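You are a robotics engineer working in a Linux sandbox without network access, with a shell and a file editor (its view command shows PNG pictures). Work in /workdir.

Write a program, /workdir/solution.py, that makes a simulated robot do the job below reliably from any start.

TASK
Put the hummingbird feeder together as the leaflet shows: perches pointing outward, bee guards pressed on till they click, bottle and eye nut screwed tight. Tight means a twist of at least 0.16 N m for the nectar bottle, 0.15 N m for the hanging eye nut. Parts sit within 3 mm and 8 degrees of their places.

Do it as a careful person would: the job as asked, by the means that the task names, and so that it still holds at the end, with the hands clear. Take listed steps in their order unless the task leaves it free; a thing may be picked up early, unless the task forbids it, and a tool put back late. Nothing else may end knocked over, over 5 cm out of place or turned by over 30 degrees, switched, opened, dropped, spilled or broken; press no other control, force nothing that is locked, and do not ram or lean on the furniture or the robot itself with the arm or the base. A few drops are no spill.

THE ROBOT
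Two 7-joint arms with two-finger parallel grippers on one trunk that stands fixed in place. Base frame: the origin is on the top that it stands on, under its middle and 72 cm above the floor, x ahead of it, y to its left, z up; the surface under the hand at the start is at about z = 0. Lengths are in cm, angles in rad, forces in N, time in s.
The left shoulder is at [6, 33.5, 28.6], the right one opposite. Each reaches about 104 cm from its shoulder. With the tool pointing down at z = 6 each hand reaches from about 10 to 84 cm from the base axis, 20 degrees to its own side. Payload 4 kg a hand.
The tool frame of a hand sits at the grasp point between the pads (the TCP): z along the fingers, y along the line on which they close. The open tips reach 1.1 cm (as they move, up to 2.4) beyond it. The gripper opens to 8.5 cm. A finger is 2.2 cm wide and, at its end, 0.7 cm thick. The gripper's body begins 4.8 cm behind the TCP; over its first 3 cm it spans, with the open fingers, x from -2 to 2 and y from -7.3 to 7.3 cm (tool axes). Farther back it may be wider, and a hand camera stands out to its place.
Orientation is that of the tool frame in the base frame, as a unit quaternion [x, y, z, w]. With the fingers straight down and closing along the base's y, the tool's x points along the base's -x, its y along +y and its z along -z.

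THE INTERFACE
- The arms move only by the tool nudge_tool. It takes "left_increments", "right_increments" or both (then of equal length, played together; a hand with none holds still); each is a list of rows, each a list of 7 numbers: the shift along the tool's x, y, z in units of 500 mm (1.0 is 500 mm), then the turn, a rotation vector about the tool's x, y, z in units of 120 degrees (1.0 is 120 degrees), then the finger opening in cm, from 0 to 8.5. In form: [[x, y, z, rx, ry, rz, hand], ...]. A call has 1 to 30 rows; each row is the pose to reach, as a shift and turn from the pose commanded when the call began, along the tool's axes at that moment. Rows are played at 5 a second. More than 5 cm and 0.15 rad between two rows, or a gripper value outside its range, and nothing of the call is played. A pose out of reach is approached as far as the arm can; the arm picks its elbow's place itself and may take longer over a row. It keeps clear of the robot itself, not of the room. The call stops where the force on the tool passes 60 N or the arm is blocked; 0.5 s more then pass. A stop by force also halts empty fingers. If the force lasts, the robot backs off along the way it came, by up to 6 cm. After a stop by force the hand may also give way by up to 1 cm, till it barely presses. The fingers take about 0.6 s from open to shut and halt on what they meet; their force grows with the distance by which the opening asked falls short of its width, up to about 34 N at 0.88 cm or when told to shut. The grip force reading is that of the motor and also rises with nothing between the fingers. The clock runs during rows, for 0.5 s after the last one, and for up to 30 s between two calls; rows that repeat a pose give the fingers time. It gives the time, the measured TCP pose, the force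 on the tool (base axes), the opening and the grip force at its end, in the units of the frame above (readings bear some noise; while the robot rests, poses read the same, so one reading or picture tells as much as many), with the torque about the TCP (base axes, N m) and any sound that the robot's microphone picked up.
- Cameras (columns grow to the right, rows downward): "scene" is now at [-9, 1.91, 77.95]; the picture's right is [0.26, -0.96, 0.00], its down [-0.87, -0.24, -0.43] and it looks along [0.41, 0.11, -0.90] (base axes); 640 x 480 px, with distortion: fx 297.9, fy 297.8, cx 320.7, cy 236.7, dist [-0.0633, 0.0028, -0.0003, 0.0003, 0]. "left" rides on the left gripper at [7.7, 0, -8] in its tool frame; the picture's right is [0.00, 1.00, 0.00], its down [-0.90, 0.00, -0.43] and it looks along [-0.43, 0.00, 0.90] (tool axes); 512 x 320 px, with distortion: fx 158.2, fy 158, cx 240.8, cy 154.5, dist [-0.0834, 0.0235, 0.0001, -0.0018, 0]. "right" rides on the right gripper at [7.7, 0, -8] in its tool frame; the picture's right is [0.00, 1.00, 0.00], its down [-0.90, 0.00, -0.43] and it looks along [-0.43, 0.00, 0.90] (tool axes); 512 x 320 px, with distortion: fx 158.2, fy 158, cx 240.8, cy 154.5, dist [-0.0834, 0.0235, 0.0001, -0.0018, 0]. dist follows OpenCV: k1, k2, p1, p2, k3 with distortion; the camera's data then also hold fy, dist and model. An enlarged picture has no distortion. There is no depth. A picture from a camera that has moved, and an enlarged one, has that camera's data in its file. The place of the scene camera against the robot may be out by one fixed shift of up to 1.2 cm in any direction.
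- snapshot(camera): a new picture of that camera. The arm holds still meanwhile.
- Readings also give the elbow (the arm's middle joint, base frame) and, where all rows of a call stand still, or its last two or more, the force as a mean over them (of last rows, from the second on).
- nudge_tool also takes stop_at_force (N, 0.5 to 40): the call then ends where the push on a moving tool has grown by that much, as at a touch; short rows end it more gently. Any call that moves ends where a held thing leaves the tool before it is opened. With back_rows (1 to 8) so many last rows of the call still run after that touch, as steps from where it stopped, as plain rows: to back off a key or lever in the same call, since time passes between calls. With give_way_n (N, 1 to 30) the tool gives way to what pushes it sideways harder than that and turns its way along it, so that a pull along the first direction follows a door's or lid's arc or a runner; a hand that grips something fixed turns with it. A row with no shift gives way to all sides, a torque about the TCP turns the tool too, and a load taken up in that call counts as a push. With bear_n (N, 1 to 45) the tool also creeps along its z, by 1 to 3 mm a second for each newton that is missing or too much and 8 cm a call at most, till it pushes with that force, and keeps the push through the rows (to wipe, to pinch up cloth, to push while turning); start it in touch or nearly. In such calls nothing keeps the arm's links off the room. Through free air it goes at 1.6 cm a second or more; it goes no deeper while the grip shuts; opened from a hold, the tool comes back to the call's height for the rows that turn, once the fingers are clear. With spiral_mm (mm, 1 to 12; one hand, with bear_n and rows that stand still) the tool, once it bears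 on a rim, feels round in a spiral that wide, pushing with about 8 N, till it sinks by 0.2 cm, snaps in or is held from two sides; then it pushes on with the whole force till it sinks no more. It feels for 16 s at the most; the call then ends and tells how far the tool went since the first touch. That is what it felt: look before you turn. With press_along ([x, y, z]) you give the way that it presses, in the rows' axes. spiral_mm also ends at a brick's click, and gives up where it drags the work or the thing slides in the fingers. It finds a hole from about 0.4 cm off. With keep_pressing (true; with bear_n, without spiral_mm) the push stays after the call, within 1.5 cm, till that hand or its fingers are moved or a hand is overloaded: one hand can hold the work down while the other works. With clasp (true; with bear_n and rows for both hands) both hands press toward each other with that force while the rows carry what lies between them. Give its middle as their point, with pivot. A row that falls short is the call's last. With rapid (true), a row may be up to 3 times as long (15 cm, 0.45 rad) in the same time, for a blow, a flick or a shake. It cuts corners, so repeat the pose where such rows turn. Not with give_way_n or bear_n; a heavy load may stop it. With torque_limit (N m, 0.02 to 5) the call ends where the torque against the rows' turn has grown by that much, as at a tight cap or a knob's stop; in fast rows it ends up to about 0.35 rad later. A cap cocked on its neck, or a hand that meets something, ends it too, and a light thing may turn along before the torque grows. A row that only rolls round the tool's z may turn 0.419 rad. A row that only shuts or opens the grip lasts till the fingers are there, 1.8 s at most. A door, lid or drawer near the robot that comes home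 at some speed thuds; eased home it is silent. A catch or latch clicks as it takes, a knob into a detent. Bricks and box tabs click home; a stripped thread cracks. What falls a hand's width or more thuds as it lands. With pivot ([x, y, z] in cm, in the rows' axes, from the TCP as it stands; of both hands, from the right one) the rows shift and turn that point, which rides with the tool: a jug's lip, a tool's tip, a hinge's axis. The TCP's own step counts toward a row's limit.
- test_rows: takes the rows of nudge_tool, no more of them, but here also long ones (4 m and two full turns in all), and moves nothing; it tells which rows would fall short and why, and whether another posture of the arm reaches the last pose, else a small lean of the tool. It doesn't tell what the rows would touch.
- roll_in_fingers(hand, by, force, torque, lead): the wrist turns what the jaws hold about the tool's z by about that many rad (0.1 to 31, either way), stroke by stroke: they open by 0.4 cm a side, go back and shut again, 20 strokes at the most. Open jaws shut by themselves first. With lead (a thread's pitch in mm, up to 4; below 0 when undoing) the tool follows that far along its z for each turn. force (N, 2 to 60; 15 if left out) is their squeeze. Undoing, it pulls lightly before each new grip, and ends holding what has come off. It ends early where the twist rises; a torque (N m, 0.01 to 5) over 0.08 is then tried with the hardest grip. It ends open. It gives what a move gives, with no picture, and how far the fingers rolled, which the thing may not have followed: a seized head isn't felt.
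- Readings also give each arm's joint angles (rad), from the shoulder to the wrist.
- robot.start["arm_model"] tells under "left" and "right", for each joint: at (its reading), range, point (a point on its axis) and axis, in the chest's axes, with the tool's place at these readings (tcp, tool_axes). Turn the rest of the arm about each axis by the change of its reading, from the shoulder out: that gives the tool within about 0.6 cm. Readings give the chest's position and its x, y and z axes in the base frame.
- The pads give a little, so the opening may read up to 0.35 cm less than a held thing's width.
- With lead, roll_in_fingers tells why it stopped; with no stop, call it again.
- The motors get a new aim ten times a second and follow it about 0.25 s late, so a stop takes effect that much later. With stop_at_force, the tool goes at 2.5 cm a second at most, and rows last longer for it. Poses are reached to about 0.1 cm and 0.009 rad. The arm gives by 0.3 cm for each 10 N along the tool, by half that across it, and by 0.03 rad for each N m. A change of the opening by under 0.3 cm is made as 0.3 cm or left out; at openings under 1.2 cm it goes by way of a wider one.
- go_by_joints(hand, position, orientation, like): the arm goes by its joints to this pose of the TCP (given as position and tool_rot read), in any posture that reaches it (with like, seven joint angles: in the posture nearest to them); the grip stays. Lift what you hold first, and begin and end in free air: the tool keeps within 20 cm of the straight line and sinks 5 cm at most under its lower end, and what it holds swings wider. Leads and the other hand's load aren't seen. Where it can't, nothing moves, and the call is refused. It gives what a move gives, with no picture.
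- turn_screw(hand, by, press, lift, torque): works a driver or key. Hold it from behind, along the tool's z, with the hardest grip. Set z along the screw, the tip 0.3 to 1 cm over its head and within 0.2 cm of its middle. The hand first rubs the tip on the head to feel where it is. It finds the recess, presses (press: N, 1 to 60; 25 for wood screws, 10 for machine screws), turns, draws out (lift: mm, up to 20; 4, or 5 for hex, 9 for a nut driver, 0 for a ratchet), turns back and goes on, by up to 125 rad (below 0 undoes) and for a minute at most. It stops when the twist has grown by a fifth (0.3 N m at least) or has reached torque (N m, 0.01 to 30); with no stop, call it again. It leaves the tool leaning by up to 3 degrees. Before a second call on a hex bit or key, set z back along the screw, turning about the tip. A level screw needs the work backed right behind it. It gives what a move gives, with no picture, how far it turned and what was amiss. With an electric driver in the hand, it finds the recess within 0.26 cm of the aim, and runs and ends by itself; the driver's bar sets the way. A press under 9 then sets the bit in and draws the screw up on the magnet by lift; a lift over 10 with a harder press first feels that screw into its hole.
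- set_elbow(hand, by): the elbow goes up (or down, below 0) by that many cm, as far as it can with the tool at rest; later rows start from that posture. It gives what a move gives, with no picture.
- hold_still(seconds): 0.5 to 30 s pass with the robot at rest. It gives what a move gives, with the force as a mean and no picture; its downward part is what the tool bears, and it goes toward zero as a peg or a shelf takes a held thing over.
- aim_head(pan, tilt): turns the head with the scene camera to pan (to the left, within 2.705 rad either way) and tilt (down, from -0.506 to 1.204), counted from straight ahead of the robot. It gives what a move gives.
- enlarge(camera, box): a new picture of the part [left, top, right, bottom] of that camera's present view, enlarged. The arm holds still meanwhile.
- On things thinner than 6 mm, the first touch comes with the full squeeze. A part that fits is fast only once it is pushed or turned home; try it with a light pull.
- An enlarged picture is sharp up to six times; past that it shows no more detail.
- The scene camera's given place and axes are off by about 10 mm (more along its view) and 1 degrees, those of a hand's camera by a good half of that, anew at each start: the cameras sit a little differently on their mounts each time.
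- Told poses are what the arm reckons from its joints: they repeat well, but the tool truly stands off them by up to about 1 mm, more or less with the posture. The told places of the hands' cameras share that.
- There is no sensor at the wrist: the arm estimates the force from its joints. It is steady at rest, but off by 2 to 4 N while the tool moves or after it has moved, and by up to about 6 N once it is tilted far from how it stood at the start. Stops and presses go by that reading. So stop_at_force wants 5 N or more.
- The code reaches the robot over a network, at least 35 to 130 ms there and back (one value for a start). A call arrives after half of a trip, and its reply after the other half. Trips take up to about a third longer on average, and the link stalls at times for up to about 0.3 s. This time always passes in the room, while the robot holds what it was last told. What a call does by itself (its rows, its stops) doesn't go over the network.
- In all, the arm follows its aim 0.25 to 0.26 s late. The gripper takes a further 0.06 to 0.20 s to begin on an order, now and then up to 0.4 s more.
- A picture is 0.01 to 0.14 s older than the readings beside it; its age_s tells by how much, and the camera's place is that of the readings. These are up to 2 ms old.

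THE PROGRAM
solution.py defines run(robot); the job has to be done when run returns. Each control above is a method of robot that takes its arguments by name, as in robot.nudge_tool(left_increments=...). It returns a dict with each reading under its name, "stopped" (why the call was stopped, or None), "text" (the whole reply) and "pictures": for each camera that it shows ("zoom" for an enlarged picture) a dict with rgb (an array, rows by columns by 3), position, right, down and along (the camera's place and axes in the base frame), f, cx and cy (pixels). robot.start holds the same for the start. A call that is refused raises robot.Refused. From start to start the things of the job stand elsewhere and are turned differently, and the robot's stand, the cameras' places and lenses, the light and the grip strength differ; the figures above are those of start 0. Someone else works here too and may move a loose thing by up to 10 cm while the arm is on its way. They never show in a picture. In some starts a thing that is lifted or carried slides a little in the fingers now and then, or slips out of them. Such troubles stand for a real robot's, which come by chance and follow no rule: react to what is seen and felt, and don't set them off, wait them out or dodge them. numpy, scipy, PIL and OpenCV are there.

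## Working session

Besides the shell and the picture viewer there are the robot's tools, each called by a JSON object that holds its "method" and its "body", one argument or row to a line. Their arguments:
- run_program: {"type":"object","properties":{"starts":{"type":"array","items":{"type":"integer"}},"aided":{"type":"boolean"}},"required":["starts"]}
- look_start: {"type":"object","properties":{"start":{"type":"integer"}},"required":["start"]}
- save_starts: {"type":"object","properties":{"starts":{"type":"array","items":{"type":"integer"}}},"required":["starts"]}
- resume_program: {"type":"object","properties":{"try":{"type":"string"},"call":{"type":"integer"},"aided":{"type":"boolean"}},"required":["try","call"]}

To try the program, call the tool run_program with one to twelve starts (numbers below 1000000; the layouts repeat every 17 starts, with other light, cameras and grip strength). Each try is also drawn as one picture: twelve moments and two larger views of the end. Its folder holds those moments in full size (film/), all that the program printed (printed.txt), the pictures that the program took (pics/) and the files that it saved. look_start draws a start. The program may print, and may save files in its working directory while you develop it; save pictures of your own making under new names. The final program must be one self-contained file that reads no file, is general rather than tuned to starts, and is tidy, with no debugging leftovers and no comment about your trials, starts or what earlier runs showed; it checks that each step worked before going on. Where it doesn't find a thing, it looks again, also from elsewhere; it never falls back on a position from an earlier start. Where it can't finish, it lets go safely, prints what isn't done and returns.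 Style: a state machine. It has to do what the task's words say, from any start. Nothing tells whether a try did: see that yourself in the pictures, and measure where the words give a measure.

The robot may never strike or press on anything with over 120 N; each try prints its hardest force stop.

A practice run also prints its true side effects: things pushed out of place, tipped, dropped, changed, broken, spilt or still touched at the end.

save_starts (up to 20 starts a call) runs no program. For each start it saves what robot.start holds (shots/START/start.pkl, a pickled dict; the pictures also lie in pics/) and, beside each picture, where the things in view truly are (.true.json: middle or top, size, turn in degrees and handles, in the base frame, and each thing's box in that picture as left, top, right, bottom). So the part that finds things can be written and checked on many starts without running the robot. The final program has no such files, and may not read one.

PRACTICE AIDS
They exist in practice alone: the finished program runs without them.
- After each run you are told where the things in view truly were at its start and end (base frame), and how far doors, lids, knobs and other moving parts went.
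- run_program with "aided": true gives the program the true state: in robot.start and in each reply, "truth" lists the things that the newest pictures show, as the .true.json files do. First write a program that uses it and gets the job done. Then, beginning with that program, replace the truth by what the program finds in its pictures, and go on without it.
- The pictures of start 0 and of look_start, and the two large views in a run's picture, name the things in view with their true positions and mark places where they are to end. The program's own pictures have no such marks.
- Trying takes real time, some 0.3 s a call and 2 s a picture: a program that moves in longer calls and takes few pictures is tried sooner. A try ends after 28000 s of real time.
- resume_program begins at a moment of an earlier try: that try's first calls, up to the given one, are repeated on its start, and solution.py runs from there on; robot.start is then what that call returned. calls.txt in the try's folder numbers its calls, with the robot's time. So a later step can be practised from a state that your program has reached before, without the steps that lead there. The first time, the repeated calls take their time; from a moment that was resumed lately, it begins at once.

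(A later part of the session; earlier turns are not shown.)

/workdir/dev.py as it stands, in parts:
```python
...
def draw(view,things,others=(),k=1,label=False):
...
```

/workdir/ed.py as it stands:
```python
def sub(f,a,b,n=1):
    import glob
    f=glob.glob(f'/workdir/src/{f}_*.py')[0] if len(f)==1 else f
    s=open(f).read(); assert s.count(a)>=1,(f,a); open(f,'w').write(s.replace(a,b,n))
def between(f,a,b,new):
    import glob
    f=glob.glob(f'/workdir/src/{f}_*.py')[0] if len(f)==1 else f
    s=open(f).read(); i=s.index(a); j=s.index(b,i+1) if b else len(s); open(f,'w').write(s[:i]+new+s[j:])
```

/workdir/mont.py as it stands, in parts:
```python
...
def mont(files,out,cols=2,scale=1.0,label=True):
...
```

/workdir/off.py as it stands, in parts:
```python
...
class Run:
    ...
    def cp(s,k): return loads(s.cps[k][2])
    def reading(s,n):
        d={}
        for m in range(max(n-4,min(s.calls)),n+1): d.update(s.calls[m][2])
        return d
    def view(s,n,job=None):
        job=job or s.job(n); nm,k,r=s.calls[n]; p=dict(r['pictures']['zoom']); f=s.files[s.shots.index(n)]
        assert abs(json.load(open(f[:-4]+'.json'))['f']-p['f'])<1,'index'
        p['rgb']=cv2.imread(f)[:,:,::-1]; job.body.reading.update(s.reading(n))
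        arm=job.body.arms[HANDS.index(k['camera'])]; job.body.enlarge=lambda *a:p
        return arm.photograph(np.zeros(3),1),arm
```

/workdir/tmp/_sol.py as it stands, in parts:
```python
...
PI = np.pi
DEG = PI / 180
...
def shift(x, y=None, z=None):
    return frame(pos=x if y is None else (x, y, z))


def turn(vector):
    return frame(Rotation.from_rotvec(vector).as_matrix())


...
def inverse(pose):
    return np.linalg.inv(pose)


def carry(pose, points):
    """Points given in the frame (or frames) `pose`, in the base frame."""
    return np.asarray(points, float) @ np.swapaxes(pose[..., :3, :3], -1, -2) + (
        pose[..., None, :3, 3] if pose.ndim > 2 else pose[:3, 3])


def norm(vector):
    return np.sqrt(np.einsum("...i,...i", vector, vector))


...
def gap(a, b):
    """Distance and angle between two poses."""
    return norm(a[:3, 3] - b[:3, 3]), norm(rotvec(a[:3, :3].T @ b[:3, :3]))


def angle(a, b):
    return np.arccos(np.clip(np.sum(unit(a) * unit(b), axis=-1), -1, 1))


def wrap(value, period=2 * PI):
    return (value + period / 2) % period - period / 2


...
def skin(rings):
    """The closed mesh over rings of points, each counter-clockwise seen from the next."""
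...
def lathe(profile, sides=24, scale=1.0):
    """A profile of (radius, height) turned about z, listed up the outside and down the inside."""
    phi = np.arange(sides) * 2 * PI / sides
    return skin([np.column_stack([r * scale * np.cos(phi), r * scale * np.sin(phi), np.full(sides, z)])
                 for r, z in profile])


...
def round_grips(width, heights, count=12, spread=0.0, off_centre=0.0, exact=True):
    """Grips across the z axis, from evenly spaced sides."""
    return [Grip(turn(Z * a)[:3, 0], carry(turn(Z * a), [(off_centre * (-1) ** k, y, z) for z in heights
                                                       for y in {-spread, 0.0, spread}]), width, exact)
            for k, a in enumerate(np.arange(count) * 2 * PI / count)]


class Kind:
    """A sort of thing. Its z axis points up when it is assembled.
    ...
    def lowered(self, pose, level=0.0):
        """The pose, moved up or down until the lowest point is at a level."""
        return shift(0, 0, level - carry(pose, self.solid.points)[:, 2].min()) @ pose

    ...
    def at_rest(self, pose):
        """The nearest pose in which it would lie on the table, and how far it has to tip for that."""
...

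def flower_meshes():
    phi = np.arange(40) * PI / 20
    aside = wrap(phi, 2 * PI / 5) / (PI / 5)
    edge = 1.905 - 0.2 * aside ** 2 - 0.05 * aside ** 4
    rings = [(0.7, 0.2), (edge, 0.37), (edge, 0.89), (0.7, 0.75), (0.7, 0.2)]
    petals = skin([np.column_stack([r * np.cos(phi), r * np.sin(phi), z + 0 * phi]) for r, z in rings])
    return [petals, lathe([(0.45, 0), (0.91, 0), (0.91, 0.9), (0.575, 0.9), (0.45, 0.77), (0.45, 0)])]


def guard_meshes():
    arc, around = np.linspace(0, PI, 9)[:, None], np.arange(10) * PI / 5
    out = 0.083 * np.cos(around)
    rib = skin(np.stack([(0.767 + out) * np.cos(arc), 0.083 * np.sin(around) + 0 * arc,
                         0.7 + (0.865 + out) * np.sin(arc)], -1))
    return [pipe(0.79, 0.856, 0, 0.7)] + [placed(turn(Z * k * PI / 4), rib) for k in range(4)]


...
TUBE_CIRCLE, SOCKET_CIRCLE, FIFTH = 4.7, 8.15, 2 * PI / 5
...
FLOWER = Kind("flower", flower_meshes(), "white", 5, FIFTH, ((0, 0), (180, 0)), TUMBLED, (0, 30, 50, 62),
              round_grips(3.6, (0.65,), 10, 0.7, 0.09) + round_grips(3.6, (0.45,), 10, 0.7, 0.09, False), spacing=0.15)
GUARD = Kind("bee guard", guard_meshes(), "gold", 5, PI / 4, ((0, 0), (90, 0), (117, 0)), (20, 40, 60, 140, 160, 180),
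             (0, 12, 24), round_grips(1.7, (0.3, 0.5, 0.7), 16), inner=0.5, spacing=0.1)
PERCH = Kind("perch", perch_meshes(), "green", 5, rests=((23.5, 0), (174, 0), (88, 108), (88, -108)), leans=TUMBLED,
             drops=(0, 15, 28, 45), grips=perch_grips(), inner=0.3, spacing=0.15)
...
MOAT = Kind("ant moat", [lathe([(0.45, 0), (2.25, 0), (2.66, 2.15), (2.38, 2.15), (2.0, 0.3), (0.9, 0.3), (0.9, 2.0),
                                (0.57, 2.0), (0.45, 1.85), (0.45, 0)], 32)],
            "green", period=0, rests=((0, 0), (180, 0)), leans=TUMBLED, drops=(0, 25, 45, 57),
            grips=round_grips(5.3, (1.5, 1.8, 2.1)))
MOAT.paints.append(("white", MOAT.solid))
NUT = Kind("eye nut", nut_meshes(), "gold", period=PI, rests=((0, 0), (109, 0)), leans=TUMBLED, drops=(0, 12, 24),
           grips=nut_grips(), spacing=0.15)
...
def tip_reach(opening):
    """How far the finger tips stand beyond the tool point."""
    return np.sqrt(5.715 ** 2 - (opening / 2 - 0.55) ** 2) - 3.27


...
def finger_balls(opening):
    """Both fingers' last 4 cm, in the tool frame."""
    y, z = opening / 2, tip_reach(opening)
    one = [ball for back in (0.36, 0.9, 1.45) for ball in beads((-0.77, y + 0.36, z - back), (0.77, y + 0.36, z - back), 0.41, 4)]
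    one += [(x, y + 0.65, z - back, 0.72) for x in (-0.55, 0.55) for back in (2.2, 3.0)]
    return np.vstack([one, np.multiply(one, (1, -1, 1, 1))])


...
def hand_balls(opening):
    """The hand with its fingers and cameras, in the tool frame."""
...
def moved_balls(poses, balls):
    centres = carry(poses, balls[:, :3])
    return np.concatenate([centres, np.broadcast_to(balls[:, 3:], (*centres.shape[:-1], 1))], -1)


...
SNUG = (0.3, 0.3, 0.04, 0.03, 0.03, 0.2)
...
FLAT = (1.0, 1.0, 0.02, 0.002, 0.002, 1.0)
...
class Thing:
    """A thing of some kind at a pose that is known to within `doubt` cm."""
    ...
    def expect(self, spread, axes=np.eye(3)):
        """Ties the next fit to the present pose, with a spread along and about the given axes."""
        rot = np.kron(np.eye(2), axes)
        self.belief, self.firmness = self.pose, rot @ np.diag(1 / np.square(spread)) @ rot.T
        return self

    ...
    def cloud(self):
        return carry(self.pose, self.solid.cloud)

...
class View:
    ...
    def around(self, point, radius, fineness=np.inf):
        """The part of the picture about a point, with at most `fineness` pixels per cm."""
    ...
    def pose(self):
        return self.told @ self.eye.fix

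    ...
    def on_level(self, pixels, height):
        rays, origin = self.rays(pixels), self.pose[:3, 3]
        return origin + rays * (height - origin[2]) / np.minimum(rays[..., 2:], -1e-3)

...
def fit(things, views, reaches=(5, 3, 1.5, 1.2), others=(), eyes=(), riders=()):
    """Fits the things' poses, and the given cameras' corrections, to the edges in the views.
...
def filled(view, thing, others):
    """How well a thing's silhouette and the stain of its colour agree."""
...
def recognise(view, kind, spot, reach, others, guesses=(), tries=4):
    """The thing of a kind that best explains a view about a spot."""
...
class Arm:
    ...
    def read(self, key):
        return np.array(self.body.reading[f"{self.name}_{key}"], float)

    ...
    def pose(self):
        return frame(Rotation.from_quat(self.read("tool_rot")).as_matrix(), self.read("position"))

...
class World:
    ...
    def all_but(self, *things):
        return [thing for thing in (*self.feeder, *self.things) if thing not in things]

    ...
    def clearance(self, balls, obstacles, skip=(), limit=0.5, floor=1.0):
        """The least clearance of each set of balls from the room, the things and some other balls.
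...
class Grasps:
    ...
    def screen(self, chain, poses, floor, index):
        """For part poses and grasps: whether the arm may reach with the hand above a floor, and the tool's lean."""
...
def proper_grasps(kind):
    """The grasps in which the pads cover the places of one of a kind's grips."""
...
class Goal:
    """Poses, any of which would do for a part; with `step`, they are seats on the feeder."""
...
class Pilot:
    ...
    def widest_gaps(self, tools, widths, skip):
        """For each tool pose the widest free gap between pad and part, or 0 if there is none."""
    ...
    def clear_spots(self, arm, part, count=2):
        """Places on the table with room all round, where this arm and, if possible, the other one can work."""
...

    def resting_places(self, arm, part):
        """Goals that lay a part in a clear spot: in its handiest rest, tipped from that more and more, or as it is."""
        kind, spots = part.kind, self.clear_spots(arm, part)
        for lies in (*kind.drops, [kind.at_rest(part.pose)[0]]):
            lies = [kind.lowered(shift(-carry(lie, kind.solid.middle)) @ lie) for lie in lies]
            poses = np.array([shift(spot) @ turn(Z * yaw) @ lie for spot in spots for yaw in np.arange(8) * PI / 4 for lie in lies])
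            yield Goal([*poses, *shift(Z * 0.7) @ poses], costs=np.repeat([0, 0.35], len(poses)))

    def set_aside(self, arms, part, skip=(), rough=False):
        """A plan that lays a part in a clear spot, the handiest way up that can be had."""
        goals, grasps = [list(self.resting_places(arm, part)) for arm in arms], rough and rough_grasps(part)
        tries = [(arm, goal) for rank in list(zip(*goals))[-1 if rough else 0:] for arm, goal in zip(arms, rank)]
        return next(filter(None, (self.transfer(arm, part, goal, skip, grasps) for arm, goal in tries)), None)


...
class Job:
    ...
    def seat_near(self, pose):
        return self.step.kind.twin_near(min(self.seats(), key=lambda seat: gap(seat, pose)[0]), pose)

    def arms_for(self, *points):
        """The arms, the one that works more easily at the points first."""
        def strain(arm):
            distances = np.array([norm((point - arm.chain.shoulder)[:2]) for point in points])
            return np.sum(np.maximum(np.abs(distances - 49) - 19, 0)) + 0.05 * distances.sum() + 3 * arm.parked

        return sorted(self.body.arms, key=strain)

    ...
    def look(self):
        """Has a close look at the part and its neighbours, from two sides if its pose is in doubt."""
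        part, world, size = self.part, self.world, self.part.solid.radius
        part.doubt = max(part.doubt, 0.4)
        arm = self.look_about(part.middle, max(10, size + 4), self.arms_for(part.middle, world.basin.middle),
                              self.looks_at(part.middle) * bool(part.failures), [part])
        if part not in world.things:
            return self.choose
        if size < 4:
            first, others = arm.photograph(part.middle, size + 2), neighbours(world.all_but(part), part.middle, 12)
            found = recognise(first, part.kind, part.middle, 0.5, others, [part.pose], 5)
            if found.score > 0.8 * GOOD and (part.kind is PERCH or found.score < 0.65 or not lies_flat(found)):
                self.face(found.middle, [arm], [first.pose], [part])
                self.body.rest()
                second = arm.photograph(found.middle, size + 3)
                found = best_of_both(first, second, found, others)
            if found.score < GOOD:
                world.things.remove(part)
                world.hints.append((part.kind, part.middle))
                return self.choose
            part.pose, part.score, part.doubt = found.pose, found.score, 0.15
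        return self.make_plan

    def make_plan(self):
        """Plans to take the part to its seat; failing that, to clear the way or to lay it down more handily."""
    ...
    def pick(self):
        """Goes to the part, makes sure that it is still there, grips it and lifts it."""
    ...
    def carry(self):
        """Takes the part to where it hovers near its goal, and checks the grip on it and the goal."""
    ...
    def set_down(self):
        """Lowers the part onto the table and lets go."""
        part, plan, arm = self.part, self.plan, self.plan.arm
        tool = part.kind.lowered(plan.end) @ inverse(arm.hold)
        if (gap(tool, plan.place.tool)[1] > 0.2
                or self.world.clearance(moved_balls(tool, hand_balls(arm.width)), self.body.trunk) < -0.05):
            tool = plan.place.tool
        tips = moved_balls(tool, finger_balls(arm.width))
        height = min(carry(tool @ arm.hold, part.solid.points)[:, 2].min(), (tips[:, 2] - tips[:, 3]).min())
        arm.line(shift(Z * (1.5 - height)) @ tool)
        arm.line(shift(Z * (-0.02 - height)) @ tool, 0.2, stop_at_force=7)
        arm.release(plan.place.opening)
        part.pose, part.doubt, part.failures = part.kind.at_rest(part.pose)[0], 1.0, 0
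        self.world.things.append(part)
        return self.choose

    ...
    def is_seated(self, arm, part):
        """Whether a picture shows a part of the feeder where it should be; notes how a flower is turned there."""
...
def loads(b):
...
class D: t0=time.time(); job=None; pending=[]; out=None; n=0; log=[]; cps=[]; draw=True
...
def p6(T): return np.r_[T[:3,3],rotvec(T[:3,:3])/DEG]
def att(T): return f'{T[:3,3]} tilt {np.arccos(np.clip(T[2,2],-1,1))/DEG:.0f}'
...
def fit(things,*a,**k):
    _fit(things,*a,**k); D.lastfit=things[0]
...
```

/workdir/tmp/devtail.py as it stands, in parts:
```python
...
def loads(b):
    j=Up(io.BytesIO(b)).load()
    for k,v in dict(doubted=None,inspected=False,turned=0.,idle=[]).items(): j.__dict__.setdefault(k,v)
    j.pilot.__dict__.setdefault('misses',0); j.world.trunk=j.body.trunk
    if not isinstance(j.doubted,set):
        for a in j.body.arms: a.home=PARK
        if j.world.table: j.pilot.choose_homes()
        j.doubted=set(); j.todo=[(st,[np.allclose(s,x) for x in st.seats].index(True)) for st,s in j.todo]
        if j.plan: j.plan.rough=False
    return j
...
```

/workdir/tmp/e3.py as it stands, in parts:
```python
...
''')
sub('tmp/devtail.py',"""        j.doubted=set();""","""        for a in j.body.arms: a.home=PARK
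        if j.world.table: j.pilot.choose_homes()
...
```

View /workdir/tmp/a.png

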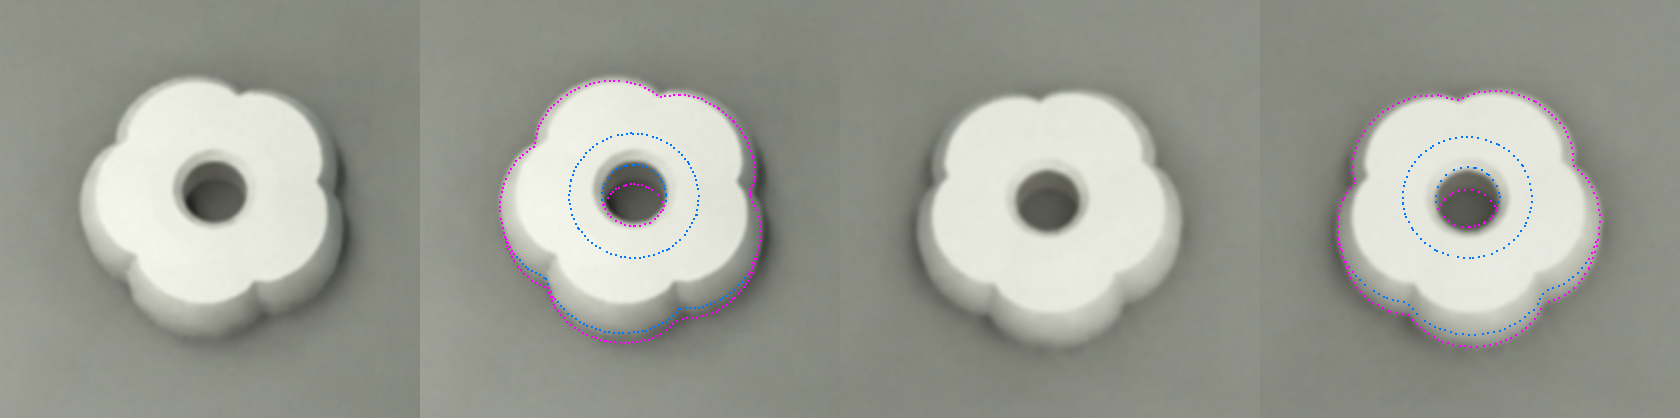

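```bash
cd /workdir && cat > tmp/u4.py <<'EOF'
exec(open('off.py').read())
R=Run('015_start57'); j=R.cp(42); p=j.part
V=[R.view(n,j)[0].around(p.middle,3,30) for n in (168,172)]
def meshes(base,lobe,z1,mid):
    phi = np.arange(40) * PI / 20
    aside = wrap(phi, 2 * PI / 5) / (PI / 5)
    edge = 1.905 - 0.2 * aside ** 2 - 0.05 * aside ** 4
    low=base-lobe*(0.2 * aside ** 2 + 0.05 * aside ** 4)
    rings = [(0.7, 0.0), (low,0), (edge, z1), (edge, 0.89), (0.7, 0.75), (0.7, 0.0)]
    petals = skin([np.column_stack([r * np.cos(phi), r * np.sin(phi), z + 0 * phi]) for r, z in rings])
    return [petals, lathe([(0.575, 0), (0.71, 0),(0.91,0.75), (0.91, 0.9), (0.575, 0.9), (0.45, 0.77), (0.45, 0.13),(0.575,0)])]
res=[]
for base,lobe,z1 in itertools.product((1.5,1.58,1.66,1.74),(0.8,1.0,1.2),(0.37,0.5,0.65)):
    K=Kind('f',meshes(base,lobe,z1,0),'white',5,FIFTH,((0,0),(180,0)),spacing=.3)
    t=Thing(K,K.at_rest(p.pose)[0]); fit([t.expect(FLAT)],V,(6,4,2,1.2))
    res.append((t.score,base,lobe,z1,t))
res.sort(key=lambda r:-r[0])
for r in res[:10]: print(round(r[0],3),r[1:4],r[4].pose[:3,3])
t=res[0][4]; mont([draw(v,[t],k=2) for v in V],'tmp/a.png',2)
EOF
export OMP_NUM_THREADS=1; timeout 550 python tmp/u4.py 2>&1 | cut -c1-170 | head -50
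```

```text
0.372 (1.66, 1.2, 0.65) [67.19 -3.01  0.89]
0.372 (1.66, 1.0, 0.65) [67.19 -3.01  0.89]
0.35 (1.74, 1.0, 0.5) [67.17 -3.02  0.88]
0.347 (1.74, 1.0, 0.65) [67.17 -3.02  0.89]
0.345 (1.74, 1.2, 0.65) [67.16 -3.01  0.89]
0.344 (1.74, 1.0, 0.37) [67.16 -3.02  0.87]
0.344 (1.74, 1.2, 0.5) [67.16 -3.01  0.88]
0.34 (1.74, 1.2, 0.37) [67.15 -3.01  0.87]
0.325 (1.74, 0.8, 0.37) [67.16 -3.02  0.87]
0.312 (1.66, 1.2, 0.5) [67.16 -3.01  0.89]
```

View /workdir/tmp/a.png

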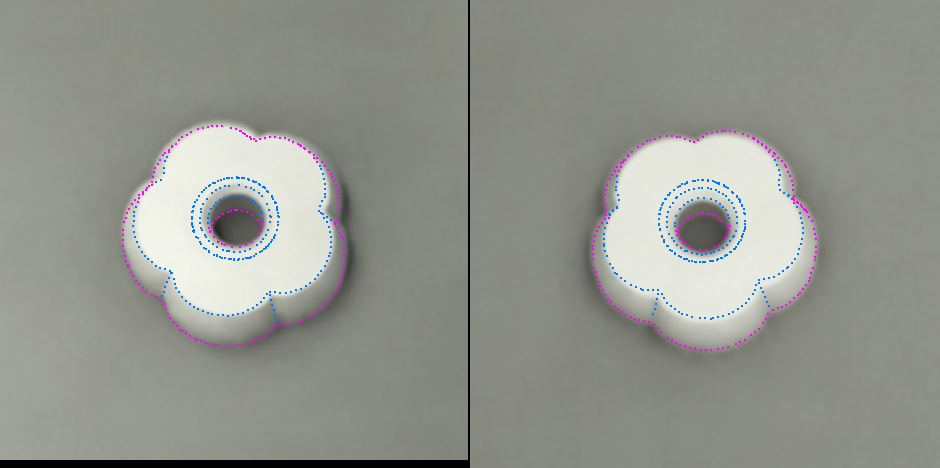

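```bash
cd /workdir && cat > tmp/u4.py <<'EOF'
exec(open('off.py').read())
R=Run('015_start57'); j=R.cp(42); p=j.part
V=[R.view(n,j)[0].around(p.middle,3,30) for n in (168,172)]
U=[]
for run in (53,54,56,61):
    R2=Run('015_start%d'%run)
    for k,(n,name,b) in enumerate(R2.cps):
        if name in('make_plan','insert'):
            jj=loads(b)
            if jj.part.kind is FLOWER and len([u for u in U if u[3]==(run,name)])<2:
                m=max(s for s in R2.shots if s<=n)
                if name=='insert': m=max(s for s in R2.shots if s<m)
                v,arm=R2.view(m,jj); U.append((v.around(jj.part.middle,3,40),jj.part.pose,jj.world.all_but(jj.part),(run,name)))
def meshes(base,lobe,z1,mid,zm):
    phi = np.arange(40) * PI / 20
    aside = wrap(phi, 2 * PI / 5) / (PI / 5)
    notch=0.2 * aside ** 2 + 0.05 * aside ** 4
    edge = 1.905 - notch
    rings = [(0.575, 0.0), (base-lobe*notch,0),(edge-mid,zm), (edge, z1), (edge, 0.89), (0.91, 0.775),(0.91,0.9),(0.575,0.9),(0.45,0.77),(0.45,0.13),(0.575, 0.0)]
    return [skin([np.column_stack([r * np.cos(phi), r * np.sin(phi), z + 0 * phi]) for r, z in rings])]
def ev(K):
    a=[]
    for v in V:
        t=Thing(K,FLOWER.at_rest(p.pose)[0]); fit([t.expect(FLAT)],[v],(6,4,2,1.2)); a.append(t.score)
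    b=[];d=[]
    for v,pose,o,tag in U:
        t=Thing(K,pose); fit([t.expect(SNUG)],[v],(3,2,1.2),o); b.append(t.score); d.append(gap(t.pose,pose)[0])
    return np.array(a),np.mean(b).round(3),np.min(b).round(2),np.max(d).round(3)
print('old',ev(FLOWER))
for a in [(1.68,1.1,0.37,0.08,0.2),(1.68,1.1,0.5,0.08,0.25),(1.68,1.1,0.65,0.08,0.3),(1.64,1.1,0.5,0.06,0.25),(1.72,1.1,0.5,0.06,0.25),(1.68,1.2,0.45,0.06,0.22)]:
    print(a,ev(Kind('f',meshes(*a),'white',5,FIFTH,((0,0),(180,0)),spacing=.3)))
EOF
export OMP_NUM_THREADS=1; timeout 550 python tmp/u4.py 2>&1 | cut -c1-170 | head -50
```

```text
old (array([0.51, 0.46]), np.float64(0.817), np.float64(0.73), np.float64(0.022))
(1.68, 1.1, 0.37, 0.08, 0.2) (array([0.73, 0.72]), np.float64(0.802), np.float64(0.72), np.float64(0.026))
(1.68, 1.1, 0.5, 0.08, 0.25) (array([0.74, 0.73]), np.float64(0.784), np.float64(0.71), np.float64(0.051))
(1.68, 1.1, 0.65, 0.08, 0.3) (array([0.72, 0.71]), np.float64(0.76), np.float64(0.68), np.float64(0.05))
(1.64, 1.1, 0.5, 0.06, 0.25) (array([0.63, 0.63]), np.float64(0.799), np.float64(0.72), np.float64(0.044))
(1.72, 1.1, 0.5, 0.06, 0.25) (array([0.67, 0.63]), np.float64(0.789), np.float64(0.71), np.float64(0.044))
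(1.68, 1.2, 0.45, 0.06, 0.22) (array([0.71, 0.7 ]), np.float64(0.793), np.float64(0.71), np.float64(0.034))
```

```bash
cd /workdir && cat > tmp/e5.py <<'EOF'
exec(open('ed.py').read())
between('c','def flower_meshes','def guard_meshes','''def flower_meshes():
    phi = np.arange(40) * PI / 20
    aside = wrap(phi, FIFTH) / (PI / 5)
    notch = 0.2 * aside ** 2 + 0.05 * aside ** 4
    rings = [(0.575, 0), (1.68 - 1.1 * notch, 0), (1.825 - notch, 0.2), (1.905 - notch, 0.37), (1.905 - notch, 0.89),
             (0.91, 0.775), (0.91, 0.9), (0.575, 0.9), (0.45, 0.77), (0.45, 0.13), (0.575, 0)]
    return [skin([np.column_stack([r * np.cos(phi), r * np.sin(phi), z + 0 * phi]) for r, z in rings])]


''')
sub('j','''            part.pose, part.score, part.doubt = found.pose, found.score, 0.15
''','''            part.pose = part.kind.lowered(found.pose, max(found.cloud[:, 2].min(), -0.03))
            part.score, part.doubt = found.score, 0.15
''')
EOF
python tmp/e5.py; cat > tmp/u5.py <<'EOF'
exec(open('off.py').read())
R=Run('015_start57'); j=R.cp(42); D.job=j; D.state='x'; p=j.part
v1,v2=[R.view(n,j)[0] for n in (168,172)]
f=recognise(v1,FLOWER,p.middle,.5,[],[FLOWER.lowered(shift(p.middle))],5); print(att(f.pose),f.score)
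p.pose=f.pose; p.failures=0
t=time.process_time(); r=j.make_plan(); print('  ->',r.__name__,round(time.process_time()-t,1))
pl=j.plan; print(p6(pl.pick.tool),p6(pl.place.tool), carry(inverse(pl.grasp),[0,0,.6]), tip_reach(3.6))
EOF
export OMP_NUM_THREADS=1; timeout 550 python tmp/u5.py 2>&1 | cut -c1-170 | head -50
```

```text
[67.25 -3.01  0.83] tilt 180 0.6624481422810552
   transfer right seat 0  3.39 None
   transfer left seat 0  0.01 None
   transfer right seat 14  0.01 None
   transfer left seat 14  0.01 None
   transfer right aside 0  0.02 None
   transfer left aside 0  0.02 None
   transfer right aside 0  0.02 None
   transfer left aside 0  0.03 None
   transfer right aside 0  0.02 None
   transfer left aside 0  0.03 None
   transfer right aside 0  0.02 None
   transfer left aside 0  0.02 None
   transfer right aside 0  0.91 lean 0>0 w 3.6 open 5.4 5.4 to [50.05 -2.95  0.9 ] tilt 180
  -> pick 4.6
[  67.33   -2.99    2.53 -139.65  113.55    0.01] [  50.14   -2.93    2.61 -139.66  113.56    0.  ] [0.   0.09 2.31] 2.30662308211699
```

```bash
cd /workdir && python - <<'EOF'
exec(open('ed.py').read())
sub('c',"round_grips(3.6, (0.65,), 10, 0.7, 0.09) + round_grips(3.6, (0.45,), 10, 0.7, 0.09, False), spacing=0.15)","round_grips(3.6, (0.65,), 10, 0.7, 0.09) + round_grips(3.6, (0.42,), 10, 0, 0.09, exact=False),\n              spacing=0.15)")
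EOF
export OMP_NUM_THREADS=1; timeout 550 python tmp/u5.py 2>&1 | cut -c1-170 | head -50; sed -n 55,72p runs/015_start57/log.txt | cut -c1-170
```

```text
[67.25 -3.01  0.83] tilt 180 0.6624481422810552
   transfer right seat 0  3.95 None
   transfer left seat 0  0.01 None
   transfer right seat 14  0.01 None
   transfer left seat 14  0.01 None
   transfer right aside 0  0.02 None
   transfer left aside 0  0.02 None
   transfer right aside 0  0.04 None
   transfer left aside 0  0.04 None
   transfer right aside 0  0.04 None
   transfer left aside 0  0.04 None
   transfer right aside 0  0.04 None
   transfer left aside 0  0.03 None
   transfer right aside 0  0.86 lean 0>0 w 3.6 open 5.4 5.4 to [50.05 -2.95  0.9 ] tilt 180
  -> pick 5.3
[  67.21   -2.4     2.56 -139.65  113.55    0.01] [  50.01   -2.34    2.64 -139.66  113.56    0.  ] [0.6  0.09 2.34] 2.30662308211699
   137 nudge_tool  {'the right tool went since the first touch': [0.05, -0.29, 0.0]}
    spiral [-0.06  0.08  1.45] -> [ 0.07 -0.28  0.03]
    release at [ 0.02 -0.31  0.03]
[32] #140 t=286 cpu=76 w=620 verify 
   142 track_feeder True [ 0.3  -0.13  0.01  0.   -0.05 -2.23] s [0.6  0.65]
   143 seated True [-0.03 -0.04  0.04  0.26  0.52  2.56] s 0.88 seen 0.90
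[33] #143 t=287 cpu=77 w=625 tick 
[34] #143 t=287 cpu=77 w=625 choose 
[35] #143 t=287 cpu=77 w=625 look flower [ 28.58 -34.38   0.  ] tilt 0 s 0.81
[36] #148 t=294 cpu=79 w=637 make_plan flower [ 28.68 -33.93  -0.03] tilt 0 s 0.81
   transfer right seat 0 0 0.73 lean 10>10 w 3.6 open 5.4 5.4 to [24.57 17.77  2.39] tilt 0
[37] #148 t=294 cpu=79 w=637 pick 
   152 track True [ 0.08 -0.02  0.03  0.25 -0.78 -0.02] z -0.02 s 0.89
[38] #156 t=308 cpu=80 w=652 carry 
  REFUSED go_by_joints it found no way there; nothing moved
   159 nudge_tool stopped in row 19 (right hand): the held thing left the tool; the commanded pose is now the measured one {'heard': 'thud'}
TROUBLE the right arm was stopped on its way: stopped in row 19 (right hand): the held thing left the tool; the commanded pose is now the measured one
[39] #159 t=317 cpu=80 w=667 recover 
```

```bash
cd /workdir && cat > tmp/u6.py <<'EOF'
exec(open('off.py').read())
R=Run('015_start57'); j=R.cp(42); D.job=j; D.state='x'; p=j.part; j.body.reading.update(R.reading(172))
p.pose=FLOWER.at_rest(p.pose)[0]; arm=j.body.arms[1]; g=proper_grasps(FLOWER)
idx=np.arange(len(g.tools)); able,lean=g.screen(arm.chain,p.pose[None],0,idx)
L=np.rint(lean[0]/DEG)
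for l in np.unique(L[L<80]):
    m=(L==l); hs=(g.marks[m]@p.pose[2,:3]+p.pose[2,3])[:,:4].min(1)
    print(l,m.sum(),able[0][m].sum(),g.quality[m][able[0][m]].max(initial=0).round(2),'best tip height',hs.max().round(2))
for goal in j.pilot.resting_places(arm,p):
    a,l=g.screen(arm.chain,goal.poses,0,idx); a&=l<PI/2
    print([ (x,int(a[:,L==x].any(0).sum())) for x in (30,40,50,60,70)], np.rint(l[a].max()/DEG))
EOF
export OMP_NUM_THREADS=1; timeout 550 python tmp/u6.py 2>&1 | cut -c1-170 | head -50
```

```text
0.0 1120 140 0.82 best tip height 0.33
10.0 2200 54 0.57 best tip height 0.3
20.0 2200 28 0.57 best tip height 0.27
30.0 2180 10 0.57 best tip height 0.25
40.0 2180 10 0.57 best tip height 0.24
50.0 2180 5 0.57 best tip height 0.23
60.0 2180 5 0.57 best tip height 0.23
70.0 2180 0 0.0 best tip height 0.24
[(30, 0), (40, 0), (50, 0), (60, 0), (70, 0)] 70.0
[(30, 0), (40, 0), (50, 0), (60, 0), (70, 0)] 77.0
[(30, 0), (40, 0), (50, 0), (60, 748), (70, 876)] 80.0
[(30, 0), (40, 0), (50, 930), (60, 918), (70, 1844)] 81.0
[(30, 580), (40, 520), (50, 290), (60, 250), (70, 80)] 70.0
```

```bash
cd /workdir && cat > tmp/u6.py <<'EOF'
exec(open('off.py').read())
R=Run('015_start57'); j=R.cp(42); D.job=j; D.state='x'; p=j.part; j.body.reading.update(R.reading(172))
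p.pose=FLOWER.at_rest(p.pose)[0]; arm=j.body.arms[1]; g=proper_grasps(FLOWER); p.failures=0
idx=np.arange(len(g.tools)); able,lean=g.screen(arm.chain,p.pose[None],0,idx)
L=np.rint(lean[0]/DEG); k=np.flatnonzero(able[0]&(L>45)); picks=p.pose@g.tools[k]
print(L[k],j.pilot.widest_gaps(picks,g.widths[k],(p,)))
for t in picks[:10]:
    b=moved_balls(t,hand_balls(4.2)); h=b[:,2]-b[:,3]; print(h.min().round(2),hand_balls(4.2)[h.argmin()], j.world.clearance(b[None],j.body.trunk,(p,),.5))
print(j.pilot.set_aside([arm],p))
EOF
export OMP_NUM_THREADS=1; timeout 550 python tmp/u6.py 2>&1 | cut -c1-170 | head -50
```

```text
[50. 60. 50. 60. 50. 60. 50. 60. 50. 60.] [0.9 0.9 0.9 0.9 0.9 0.9 0.9 0.9 0.9 0.9]
0.35 [-0.77  2.46  1.87  0.41] [0.25]
0.33 [-0.77  2.46  1.87  0.41] [0.23]
0.35 [-0.77  2.46  1.87  0.41] [0.25]
0.33 [-0.77  2.46  1.87  0.41] [0.23]
0.35 [-0.77  2.46  1.87  0.41] [0.25]
0.33 [-0.77  2.46  1.87  0.41] [0.23]
0.35 [-0.77  2.46  1.87  0.41] [0.25]
0.33 [-0.77  2.46  1.87  0.41] [0.23]
0.35 [-0.77  2.46  1.87  0.41] [0.25]
0.33 [-0.77  2.46  1.87  0.41] [0.23]
   transfer right aside 0  0.02 None
   transfer right aside 0  0.04 None
   transfer right aside 0  0.04 None
   transfer right aside 0  0.05 None
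   transfer right aside 0  1.12 lean 0>0 w 3.6 open 5.4 5.4 to [50.05 -2.95  0.9 ] tilt 180
<__main__.Plan object at 0x7f98c5ce4f50>
```

```bash
cd /workdir && cat > tmp/e6.py <<'EOF'
exec(open('ed.py').read())
between('i','    def resting_places(','    def set_aside','''    def resting_places(self, arm, part):
        """Goals that lay a part in a clear spot: in its handiest rest, tipped from that more and more, or as it is.

        Turning it over brings the hand's camera underneath, so that it has to be let go a little higher.
        """
        kind, spots = part.kind, self.clear_spots(arm, part)
        over = [(kind.drops[-1], (1.8, 2.7))] if kind.drops and part.pose[2, 2] < -0.5 else []
        for lies, heights in (*((lies, (0, 0.7)) for lies in kind.drops), *over, ([kind.at_rest(part.pose)[0]], (0, 0.7))):
            lies = [kind.lowered(shift(-carry(lie, kind.solid.middle)) @ lie) for lie in lies]
            poses = [shift(spot) @ turn(Z * yaw) @ lie for spot in spots for yaw in np.arange(8) * PI / 4 for lie in lies]
            yield Goal([shift(Z * height) @ pose for height in heights for pose in poses], costs=np.repeat([0, 0.35], len(poses)))

''')
sub('j','''        tips = moved_balls(tool, finger_balls(arm.width))
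        height = min(carry(tool @ arm.hold, part.solid.points)[:, 2].min(), (tips[:, 2] - tips[:, 3]).min())''','''        hand = moved_balls(tool, hand_balls(arm.width))
        height = min(carry(tool @ arm.hold, part.solid.points)[:, 2].min(), (hand[:, 2] - hand[:, 3]).min())''')
sub('c','grips=round_grips(5.3, (1.5, 1.8, 2.1)))','grips=round_grips(5.3, (1.5, 1.8, 2.1)) + round_grips(5.3, (1.67,), exact=False))')
EOF
python tmp/e6.py; cat > tmp/u6.py <<'EOF'
exec(open('off.py').read())
R=Run('015_start57'); j=R.cp(42); D.job=j; D.state='x'; j.body.reading.update(R.reading(172))
j.world.things.remove(j.part); say0=say; say=lambda *a:None
for kind in (FLOWER,MOAT,PERCH,GUARD,NUT):
  for rest in kind.rests[1:]:
    for spot,yaw in (((67,-3,0),0.3),((45,-12,0),2)):
        p=Thing(kind,kind.lowered(shift(spot)@turn(Z*yaw)@rest),.15); t=time.process_time()
        pl=j.pilot.set_aside(j.arms_for(p.middle),p)
        print(kind.name,att(p.pose),'->',pl and f'{att(pl.end)} low {carry(pl.end,kind.solid.points)[:,2].min():.1f} lean {angle(pl.pick.tool[:3,2],-Z)/DEG:.0f}>{angle(pl.place.tool[:3,2],-Z)/DEG:.0f} w {pl.width}',round(time.process_time()-t,1))
EOF
export OMP_NUM_THREADS=1; timeout 550 python tmp/u6.py 2>&1 | cut -c1-170 | head -50
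```

```text
flower [67.  -3.   0.9] tilt 180 -> [58.89 -8.65  4.2 ] tilt 62 low 2.7 lean 60>58 w 3.6 5.2
flower [ 45.  -12.    0.9] tilt 180 -> [46.67 -2.83  4.2 ] tilt 62 low 2.7 lean 60>58 w 3.6 1.4
ant moat [67.   -3.    2.15] tilt 180 -> [47.   -3.    2.15] tilt 180 low 0.0 lean 0>0 w 5.3 7.0
ant moat [ 45.   -12.     2.15] tilt 180 -> [47.   -3.    2.15] tilt 180 low 0.0 lean 0>0 w 5.3 1.6
perch [67.   -3.    1.34] tilt 174 -> [48.45 -2.55  1.34] tilt 174 low 0.0 lean 4>4 w 1.3 3.2
perch [ 45.   -12.     1.34] tilt 174 -> [47.43 -3.43  3.24] tilt 68 low 0.0 lean 54>52 w 1.3 1.2
perch [67.   -3.    0.77] tilt 88 -> [53.27 -4.42  2.41] tilt 36 low 0.7 lean 18>62 w 0.5 4.2
perch [ 45.   -12.     0.77] tilt 88 -> [51.3  -2.69  2.26] tilt 42 low -0.0 lean 38>54 w 0.5 6.7
perch [67.   -3.    0.77] tilt 88 -> [46.18 -1.8   2.41] tilt 36 low 0.7 lean 18>62 w 0.5 11.2
perch [ 45.   -12.     0.77] tilt 88 -> [45.8  -3.82  2.41] tilt 36 low 0.7 lean 18>62 w 0.5 5.1
bee guard [67.   -3.    0.86] tilt 90 -> [46.66 -3.    1.05] tilt 24 low 0.7 lean 0>66 w 1.7 5.0
bee guard [ 45.   -12.     0.86] tilt 90 -> [47.  -3.   0.7] tilt 0 low 0.7 lean 60>30 w 1.7 1.2
bee guard [67.   -3.    1.18] tilt 117 -> [46.3  -3.22  1.18] tilt 117 low 0.0 lean 3>3 w 1.7 1.4
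bee guard [ 45.   -12.     1.18] tilt 117 -> [50.12 -3.12  0.88] tilt 12 low 0.7 lean 57>48 w 1.7 1.4
eye nut [67.   -3.    1.48] tilt 109 -> [48.18 -3.56  1.48] tilt 109 low -0.0 lean 1>1 w 2.37 3.8
eye nut [ 45.   -12.     1.48] tilt 109 -> [50. -3.  0.] tilt 0 low -0.0 lean 59>50 w 2.87 1.5
```

```bash
cd /workdir && cat > tmp/u6.py <<'EOF'
exec(open('off.py').read())
R=Run('015_start57'); j=R.cp(42); D.job=j; D.state='x'; j.body.reading.update(R.reading(172)); j.world.things.remove(j.part)
p=Thing(MOAT,MOAT.lowered(shift(45,-12,0)@MOAT.rests[1]),.15); arm=j.body.arms[1]; g=proper_grasps(MOAT)
idx=np.arange(len(g.tools)); able,lean=g.screen(arm.chain,p.pose[None],0,idx)
L=np.rint(lean[0]/DEG)
for l in np.unique(L[L<80]):
    m=(L==l); hs=(g.marks[m]@p.pose[2,:3]+p.pose[2,3])[:,:4].min(1)
    print(l,m.sum(),able[0][m].sum(),g.quality[m][able[0][m]].max(initial=0).round(2),'best tip height',hs.max().round(2))
k=idx[able[0]]
for goal in j.pilot.resting_places(arm,p):
    a,l=g.screen(arm.chain,goal.poses,0,k); a&=l<PI/2
    print([ (x,int(a[:,L[k]==x].any(0).sum())) for x in (30,40,50,60,70)])
for h in (2.7,3.2,3.7,4.2):
    lies=[MOAT.lowered(l,h) for l in MOAT.drops[-1]]; poses=np.array([shift(45,-10,0)@l for l in lies]); a,l=g.screen(arm.chain,poses,0,k); print(h,(a&(l<PI/2)).any(0).sum())
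EOF
export OMP_NUM_THREADS=1; timeout 550 python tmp/u6.py 2>&1 | cut -c1-170 | head -50
```

```text
0.0 1344 252 0.82 best tip height 0.33
10.0 2688 96 0.57 best tip height 0.3
20.0 2688 48 0.57 best tip height 0.27
30.0 2688 24 0.57 best tip height 0.25
40.0 2664 22 0.57 best tip height 0.24
50.0 2664 11 0.57 best tip height 0.23
60.0 2664 11 0.57 best tip height 0.23
70.0 2688 0 0.0 best tip height 0.24
[(30, 0), (40, 0), (50, 0), (60, 0), (70, 0)]
[(30, 0), (40, 0), (50, 0), (60, 0), (70, 0)]
[(30, 0), (40, 0), (50, 0), (60, 0), (70, 0)]
[(30, 0), (40, 0), (50, 0), (60, 0), (70, 0)]
[(30, 0), (40, 0), (50, 0), (60, 0), (70, 0)]
[(30, 24), (40, 22), (50, 11), (60, 11), (70, 0)]
2.7 0
3.2 16
3.7 17
4.2 17
```

```bash
cd /workdir && python - <<'EOF'
exec(open('ed.py').read())
sub('i','(1.8, 2.7))]','(2.7, 3.4))]')
EOF
cat > tmp/u7.py <<'EOF'
exec(open('off.py').read())
say=lambda *a:None
for run in map(int,sys.argv[1:]):
    R=Run('015_start%d'%run); F=[];G=[]
    for k,(n,name,b) in enumerate(R.cps[:-1]):
        if name=='verify' and R.cps[k+1][1] in('tick','press','reject'):
            j=R.cp(k+1); D.job=j; p=j.part
            if p.kind not in(FLOWER,GUARD): continue
            m=max(s for s in R.shots if s<=R.cps[k+1][0]); v,arm=R.view(m,j); arm.photograph=lambda *a:v
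            r=j.is_seated(arm,p); t=D.lastfit
            if p.kind is FLOWER: F.append(f'{int(r)}:{t.score:.2f}/{gap(j.seat_near(p.pose),p.pose)[1]/DEG:.1f}')
            else:
                vv=v.around(p.middle,p.solid.radius+1,60/p.solid.radius+10); G.append(f'{int(r)}:{t.score:.2f}/{filled(vv,t,j.world.all_but(p)):.2f}')
    print(run,'F',*F,'G',*G)
    ins=[k for k,c in enumerate(R.cps) if c[1]=='inspect']
    if ins:
        k=ins[0]; j=R.cp(min(k+1,len(R.cps)-1)); D.job=j; out=[]
        for m in [s for s in R.shots if R.cps[k][0]<s<=R.cps[k+1][0]]:
            v,arm=R.view(m,j); c=v.on_level(v.size/2,4.2)
            for p in j.world.feeder:
                if p.kind is GUARD and norm(p.middle-c)<1.5:
                    arm.photograph=lambda *a:v; r=j.is_seated(arm,p); t=D.lastfit; del arm.photograph
                    vv=v.around(p.middle,p.solid.radius+1,60/p.solid.radius+10); out.append(f'{int(r)}:{t.score:.2f}/{t.seen:.1f}/{filled(vv,t,j.world.all_but(p)):.2f}')
        print('   inspect',*out)
EOF
export OMP_NUM_THREADS=1; (timeout 550 python tmp/u7.py 51 52 53 54 55 56 > tmp/o1.txt 2>&1 &  timeout 550 python tmp/u7.py 57 58 59 60 61 62 > tmp/o2.txt 2>&1; wait); cut -c1-250 tmp/o1.txt tmp/o2.txt
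```

```text
51 F 1:0.80/0.2 1:0.81/0.1 1:0.81/0.6 1:0.79/0.1 1:0.83/0.7 G 1:0.82/0.90 1:0.82/0.89 1:0.79/0.90 1:0.83/0.89 1:0.82/0.91
   inspect 1:0.68/1.0/0.89 0:0.85/0.1/0.04 0:0.00/0.0/0.09 1:0.70/1.0/0.85 1:0.67/1.0/0.90 0:0.00/0.0/0.00 1:0.67/1.0/0.84
52 F 1:0.82/0.0 1:0.83/0.5 1:0.82/0.2 1:0.80/1.1 1:0.83/0.3 G 1:0.60/0.78 1:0.64/0.89 1:0.84/0.89 1:0.83/0.91 1:0.82/0.91
53 F 1:0.87/0.3 1:0.82/1.1 1:0.85/0.2 1:0.85/1.1 1:0.88/0.1 G 1:0.85/0.91 1:0.80/0.92 1:0.84/0.88 1:0.85/0.90 1:0.83/0.88
   inspect 1:0.74/0.8/0.86 1:0.71/1.0/0.89 1:0.72/1.0/0.88 1:0.72/1.0/0.90 0:0.00/0.0/0.00 1:0.76/1.0/0.92
54 F 1:0.80/1.1 1:0.83/0.2 1:0.81/0.3 1:0.85/0.1 1:0.77/2.1 G 1:0.84/0.87 1:0.85/0.85 1:0.86/0.86 1:0.84/0.85 1:0.85/0.92
   inspect 1:0.71/1.0/0.88 1:0.69/1.0/0.91 1:0.71/1.0/0.84 0:0.00/0.0/0.00 0:0.00/0.0/0.00 1:0.69/1.0/0.89 1:0.69/1.0/0.88
55 F 1:0.81/0.9 1:0.82/0.8 1:0.85/1.6 1:0.83/0.3 1:0.84/0.0 G 1:0.83/0.91 1:0.84/0.90 1:0.80/0.94 1:0.83/0.90
56 F 1:0.83/0.7 1:0.84/0.0 1:0.81/0.7 1:0.83/1.6 1:0.88/0.1 G 1:0.82/0.88 1:0.81/0.93 1:0.70/0.93 1:0.83/0.90 1:0.82/0.88
   inspect 1:0.68/1.0/0.93 0:0.00/0.0/0.00 1:0.67/1.0/0.91 1:0.73/1.0/0.90 1:0.69/1.0/0.90 1:0.78/1.0/0.89
57 F 1:0.83/2.6 1:0.88/0.4 1:0.84/0.3 1:0.89/0.1 G
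58 F 1:0.83/0.8 1:0.81/0.2 1:0.84/0.9 1:0.83/9.5 G
59 F 1:0.84/0.2 1:0.82/0.4 1:0.84/0.1 1:0.86/0.8 1:0.84/0.4 G 0:0.28/0.00 1:0.84/0.92 1:0.84/0.92 1:0.83/0.92 1:0.83/0.91
60 F 1:0.83/0.0 1:0.83/1.5 1:0.82/7.3 1:0.83/0.6 1:0.85/0.0 G 1:0.86/0.91 1:0.84/0.93 1:0.87/0.93 1:0.88/0.87 1:0.84/0.91
61 F 1:0.84/0.1 1:0.87/0.5 1:0.83/1.5 1:0.84/0.7 1:0.84/0.6 G 1:0.82/0.88 1:0.84/0.85 1:0.86/0.88 1:0.83/0.87
   inspect 1:0.71/1.0/0.90 0:0.00/0.0/0.00 1:0.71/1.0/0.94 0:0.54/0.1/0.00 1:0.68/1.0/0.92 1:0.67/0.8/0.74 0:0.00/0.0/0.00 1:0.77/1.0/0.92
62 F 1:0.83/0.2 1:0.82/0.3 1:0.84/0.9 1:0.81/0.4 1:0.82/1.1 G 1:0.82/0.93 1:0.81/0.93 1:0.81/0.91 1:0.86/0.89 1:0.86/0.88
   inspect 1:0.74/1.0/0.88 1:0.72/1.0/0.86 0:0.00/0.0/0.00 1:0.68/1.0/0.89 1:0.68/0.7/0.75 1:0.76/1.0/0.91
```

```bash
cd /workdir; cat tmp/t5.py; cat tmp/x6.py; cat st.sh sh.sh
```

```text
# dry run of the new states against a kinematic fake robot
exec(open('off.py').read())
class Fake:
    class Refused(Exception): pass
    def __init__(s,job): s.job=job; s.turn=0; s.tight=None
    def nudge_tool(s,**k):
        name='left' if 'left_increments' in k else 'right'; arm=s.job.body.arms[HANDS.index(name)]
        rows=np.array(k[name+'_increments']); P=arm.pose; q=arm.q
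        assert len(rows)<=30
        poses=[P@frame(turn(r[3:6]*2*PI/3)[:3,:3],r[:3]*50) for r in rows]
        q=arm.chain.follow(q,poses)[0][-1]; T=poses[-1]; w=rows[-1,6] or s.w
        tz=0
        if 'bear_n' in k:
            d=arm.rolled_since(T)*0+heading(inverse(P)@T); s.turn+=d; T=shift(-Z*s.lead*d*(s.turn<s.tight))@T; tz=.5*(s.turn>s.tight and d>0.01)
        return {name+'_joint angles':q,name+'_position':T[:3,3],name+'_tool_rot':Rotation.from_matrix(T[:3,:3]).as_quat(),name+'_grip_width':w,name+'_ft_torque':[0,0,tz],'stopped':None}
    def go_by_joints(s,hand,position,orientation,like): return {hand+'_joint angles':like,hand+'_position':position,hand+'_tool_rot':orientation,'stopped':None}
    def hold_still(s,seconds): return {'stopped':None}
Job.sight_feeder=lambda s,a:True
Job.is_seated=lambda s,a,p:True
Job.aim=lambda s,seat:seat@inverse(s.plan.arm.hold)
R=Run('014_start4')
for k,w,lead,tight in ((23,5.55,.0477,18.5),(45,.47,.024,38.5)):
    k=[i for i,c in enumerate(R.cps) if c[1]=='insert'][1 if w>1 else 3]
    job=D.job=R.cp(k); f=job.body.robot=Fake(job); f.w,f.lead,f.tight=w,lead,tight; D.state='insert'; job.todo=[(st,se) for st in STEPS for se in st.seats if st.kind is job.part.kind]
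    D.log=[(0,0,0,{'left_position':[0,0,0],'right_position':[0,0,0]})]*5
    st=job.insert
    while st.__name__!='finish':
        print(st.__name__); st=st()
def setup(job):
    D.limit=3000; D.wall=4800; D.most=12
#!/bin/bash
grep '^\[\|TROUBLE' runs/$1/log.txt | grep -v 'choose\|tick\|carry\|pick\|insert\|verify\|recover' | sed 's/ w=[0-9]*//; s/; the commanded.*//' | awk '{ if ($5=="search"||$5=="recheck"||$5=="resurvey") {printf "%s%s ", $1,substr($5,1,5); nl=1} else { if(nl) print ""; nl=0; print } }' | cut -c1-${2:-200}
#!/bin/bash
# sh.sh RUN fromCP toCP
awk -v a=$2 -v b=$3 '/^\[/{k=substr($1,2,length($1)-2)+0} k>=a&&k<=b' runs/$1/log.txt | grep -v 'None$' | grep -v 'track_feeder True' | grep -v '\] .* \(choose\|tick\) $' | sed 's/; the commanded pose.*//; s/the force on the tool changed by as much as was asked/force/; s/ w=[0-9]*//' | cut -c1-${4:-140}
```

```bash
cd /workdir && sed -i 's/job.todo=\[(st,se) for st in STEPS for se in st.seats if st.kind is job.part.kind\]/job.todo=[(st,se) for st,se in SEATS if st.kind is job.part.kind]; job.inspected=True; job.doubted=set()/' tmp/t5.py && python - <<'EOF'
exec(open('ed.py').read())
sub('tmp/devtail.py',"j.todo=[(st,[np.allclose(s,x) for x in st.seats].index(True)) for st,s in j.todo]","j.todo=[(st,int(np.argmin([norm((s-x)[:3,3]) for x in st.seats]))) for st,s in j.todo]")
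sub('tmp/t5.py',"        q=arm.chain.follow","""        for a,b in zip([P]+poses,poses):
            d,t=gap(a,b); assert d<5 and (t<.15 or (d<1e-3 and t<.419 and angle(a[:3,2],b[:3,2])<1e-3)),(d,t)
        q=arm.chain.follow""")
EOF
export OMP_NUM_THREADS=1; timeout 550 python tmp/t5.py 2>&1 | cut -c1-150 | tail -42
```

```text
insert
    gauge -0.80
    release at [ 0.   0.  -0.3]
verify
screw
     0 stroke 3.97/3.97 turned 4.0 z 2.69 tcp [52.63 -5.47 15.88] q7 -1.17 idle 0.00 w 5.5 False
     0 stroke 3.14/3.14 turned 7.1 z 2.54 tcp [52.63 -5.47 15.73] q7 -1.16 idle 0.00 w 5.5 False
     0 stroke 3.14/3.14 turned 10.3 z 2.39 tcp [52.63 -5.47 15.58] q7 -1.15 idle 0.00 w 5.5 False
     0 stroke 3.14/3.14 turned 13.4 z 2.24 tcp [52.63 -5.47 15.43] q7 -1.14 idle 0.00 w 5.5 False
     0 stroke 3.14/3.14 turned 16.5 z 2.09 tcp [52.63 -5.47 15.28] q7 -1.13 idle 0.00 w 5.5 False
     0 stroke 2.91/3.14 turned 19.4 z 1.98 tcp [52.63 -5.47 14.84] q7 -0.92 idle 0.00 w 5.5 False
     0 stroke 3.37/3.37 turned 22.8 z 1.98 tcp [52.63 -5.47 14.71] q7 -1.11 idle 0.00 w 5.5 False
     0 stroke 3.00/3.14 turned 25.8 z 1.98 tcp [52.63 -5.47 14.73] q7 -0.98 idle 0.00 w 5.5 False
     0 stroke 3.00/3.28 turned 28.8 z 1.98 tcp [52.63 -5.47 14.73] q7 -0.85 idle 0.00 w 5.5 False
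     0 stroke 3.42/3.42 turned 32.2 z 1.98 tcp [52.63 -5.47 14.71] q7 -1.10 idle 0.00 w 5.5 False
     0 stroke 3.00/3.14 turned 35.2 z 1.98 tcp [52.63 -5.47 14.73] q7 -0.96 idle 0.00 w 5.5 False
Traceback (most recent call last):
  File "/workdir/tmp/t5.py", line 30, in <module>
    print(st.__name__); st=st()
                           ~~^^
  File "/workdir/tmp/_sol.py", line 2703, in screw
    raise Trouble(f"the {part.kind.name} could not be screwed tight")
Trouble: the bottle could not be screwed tight
```

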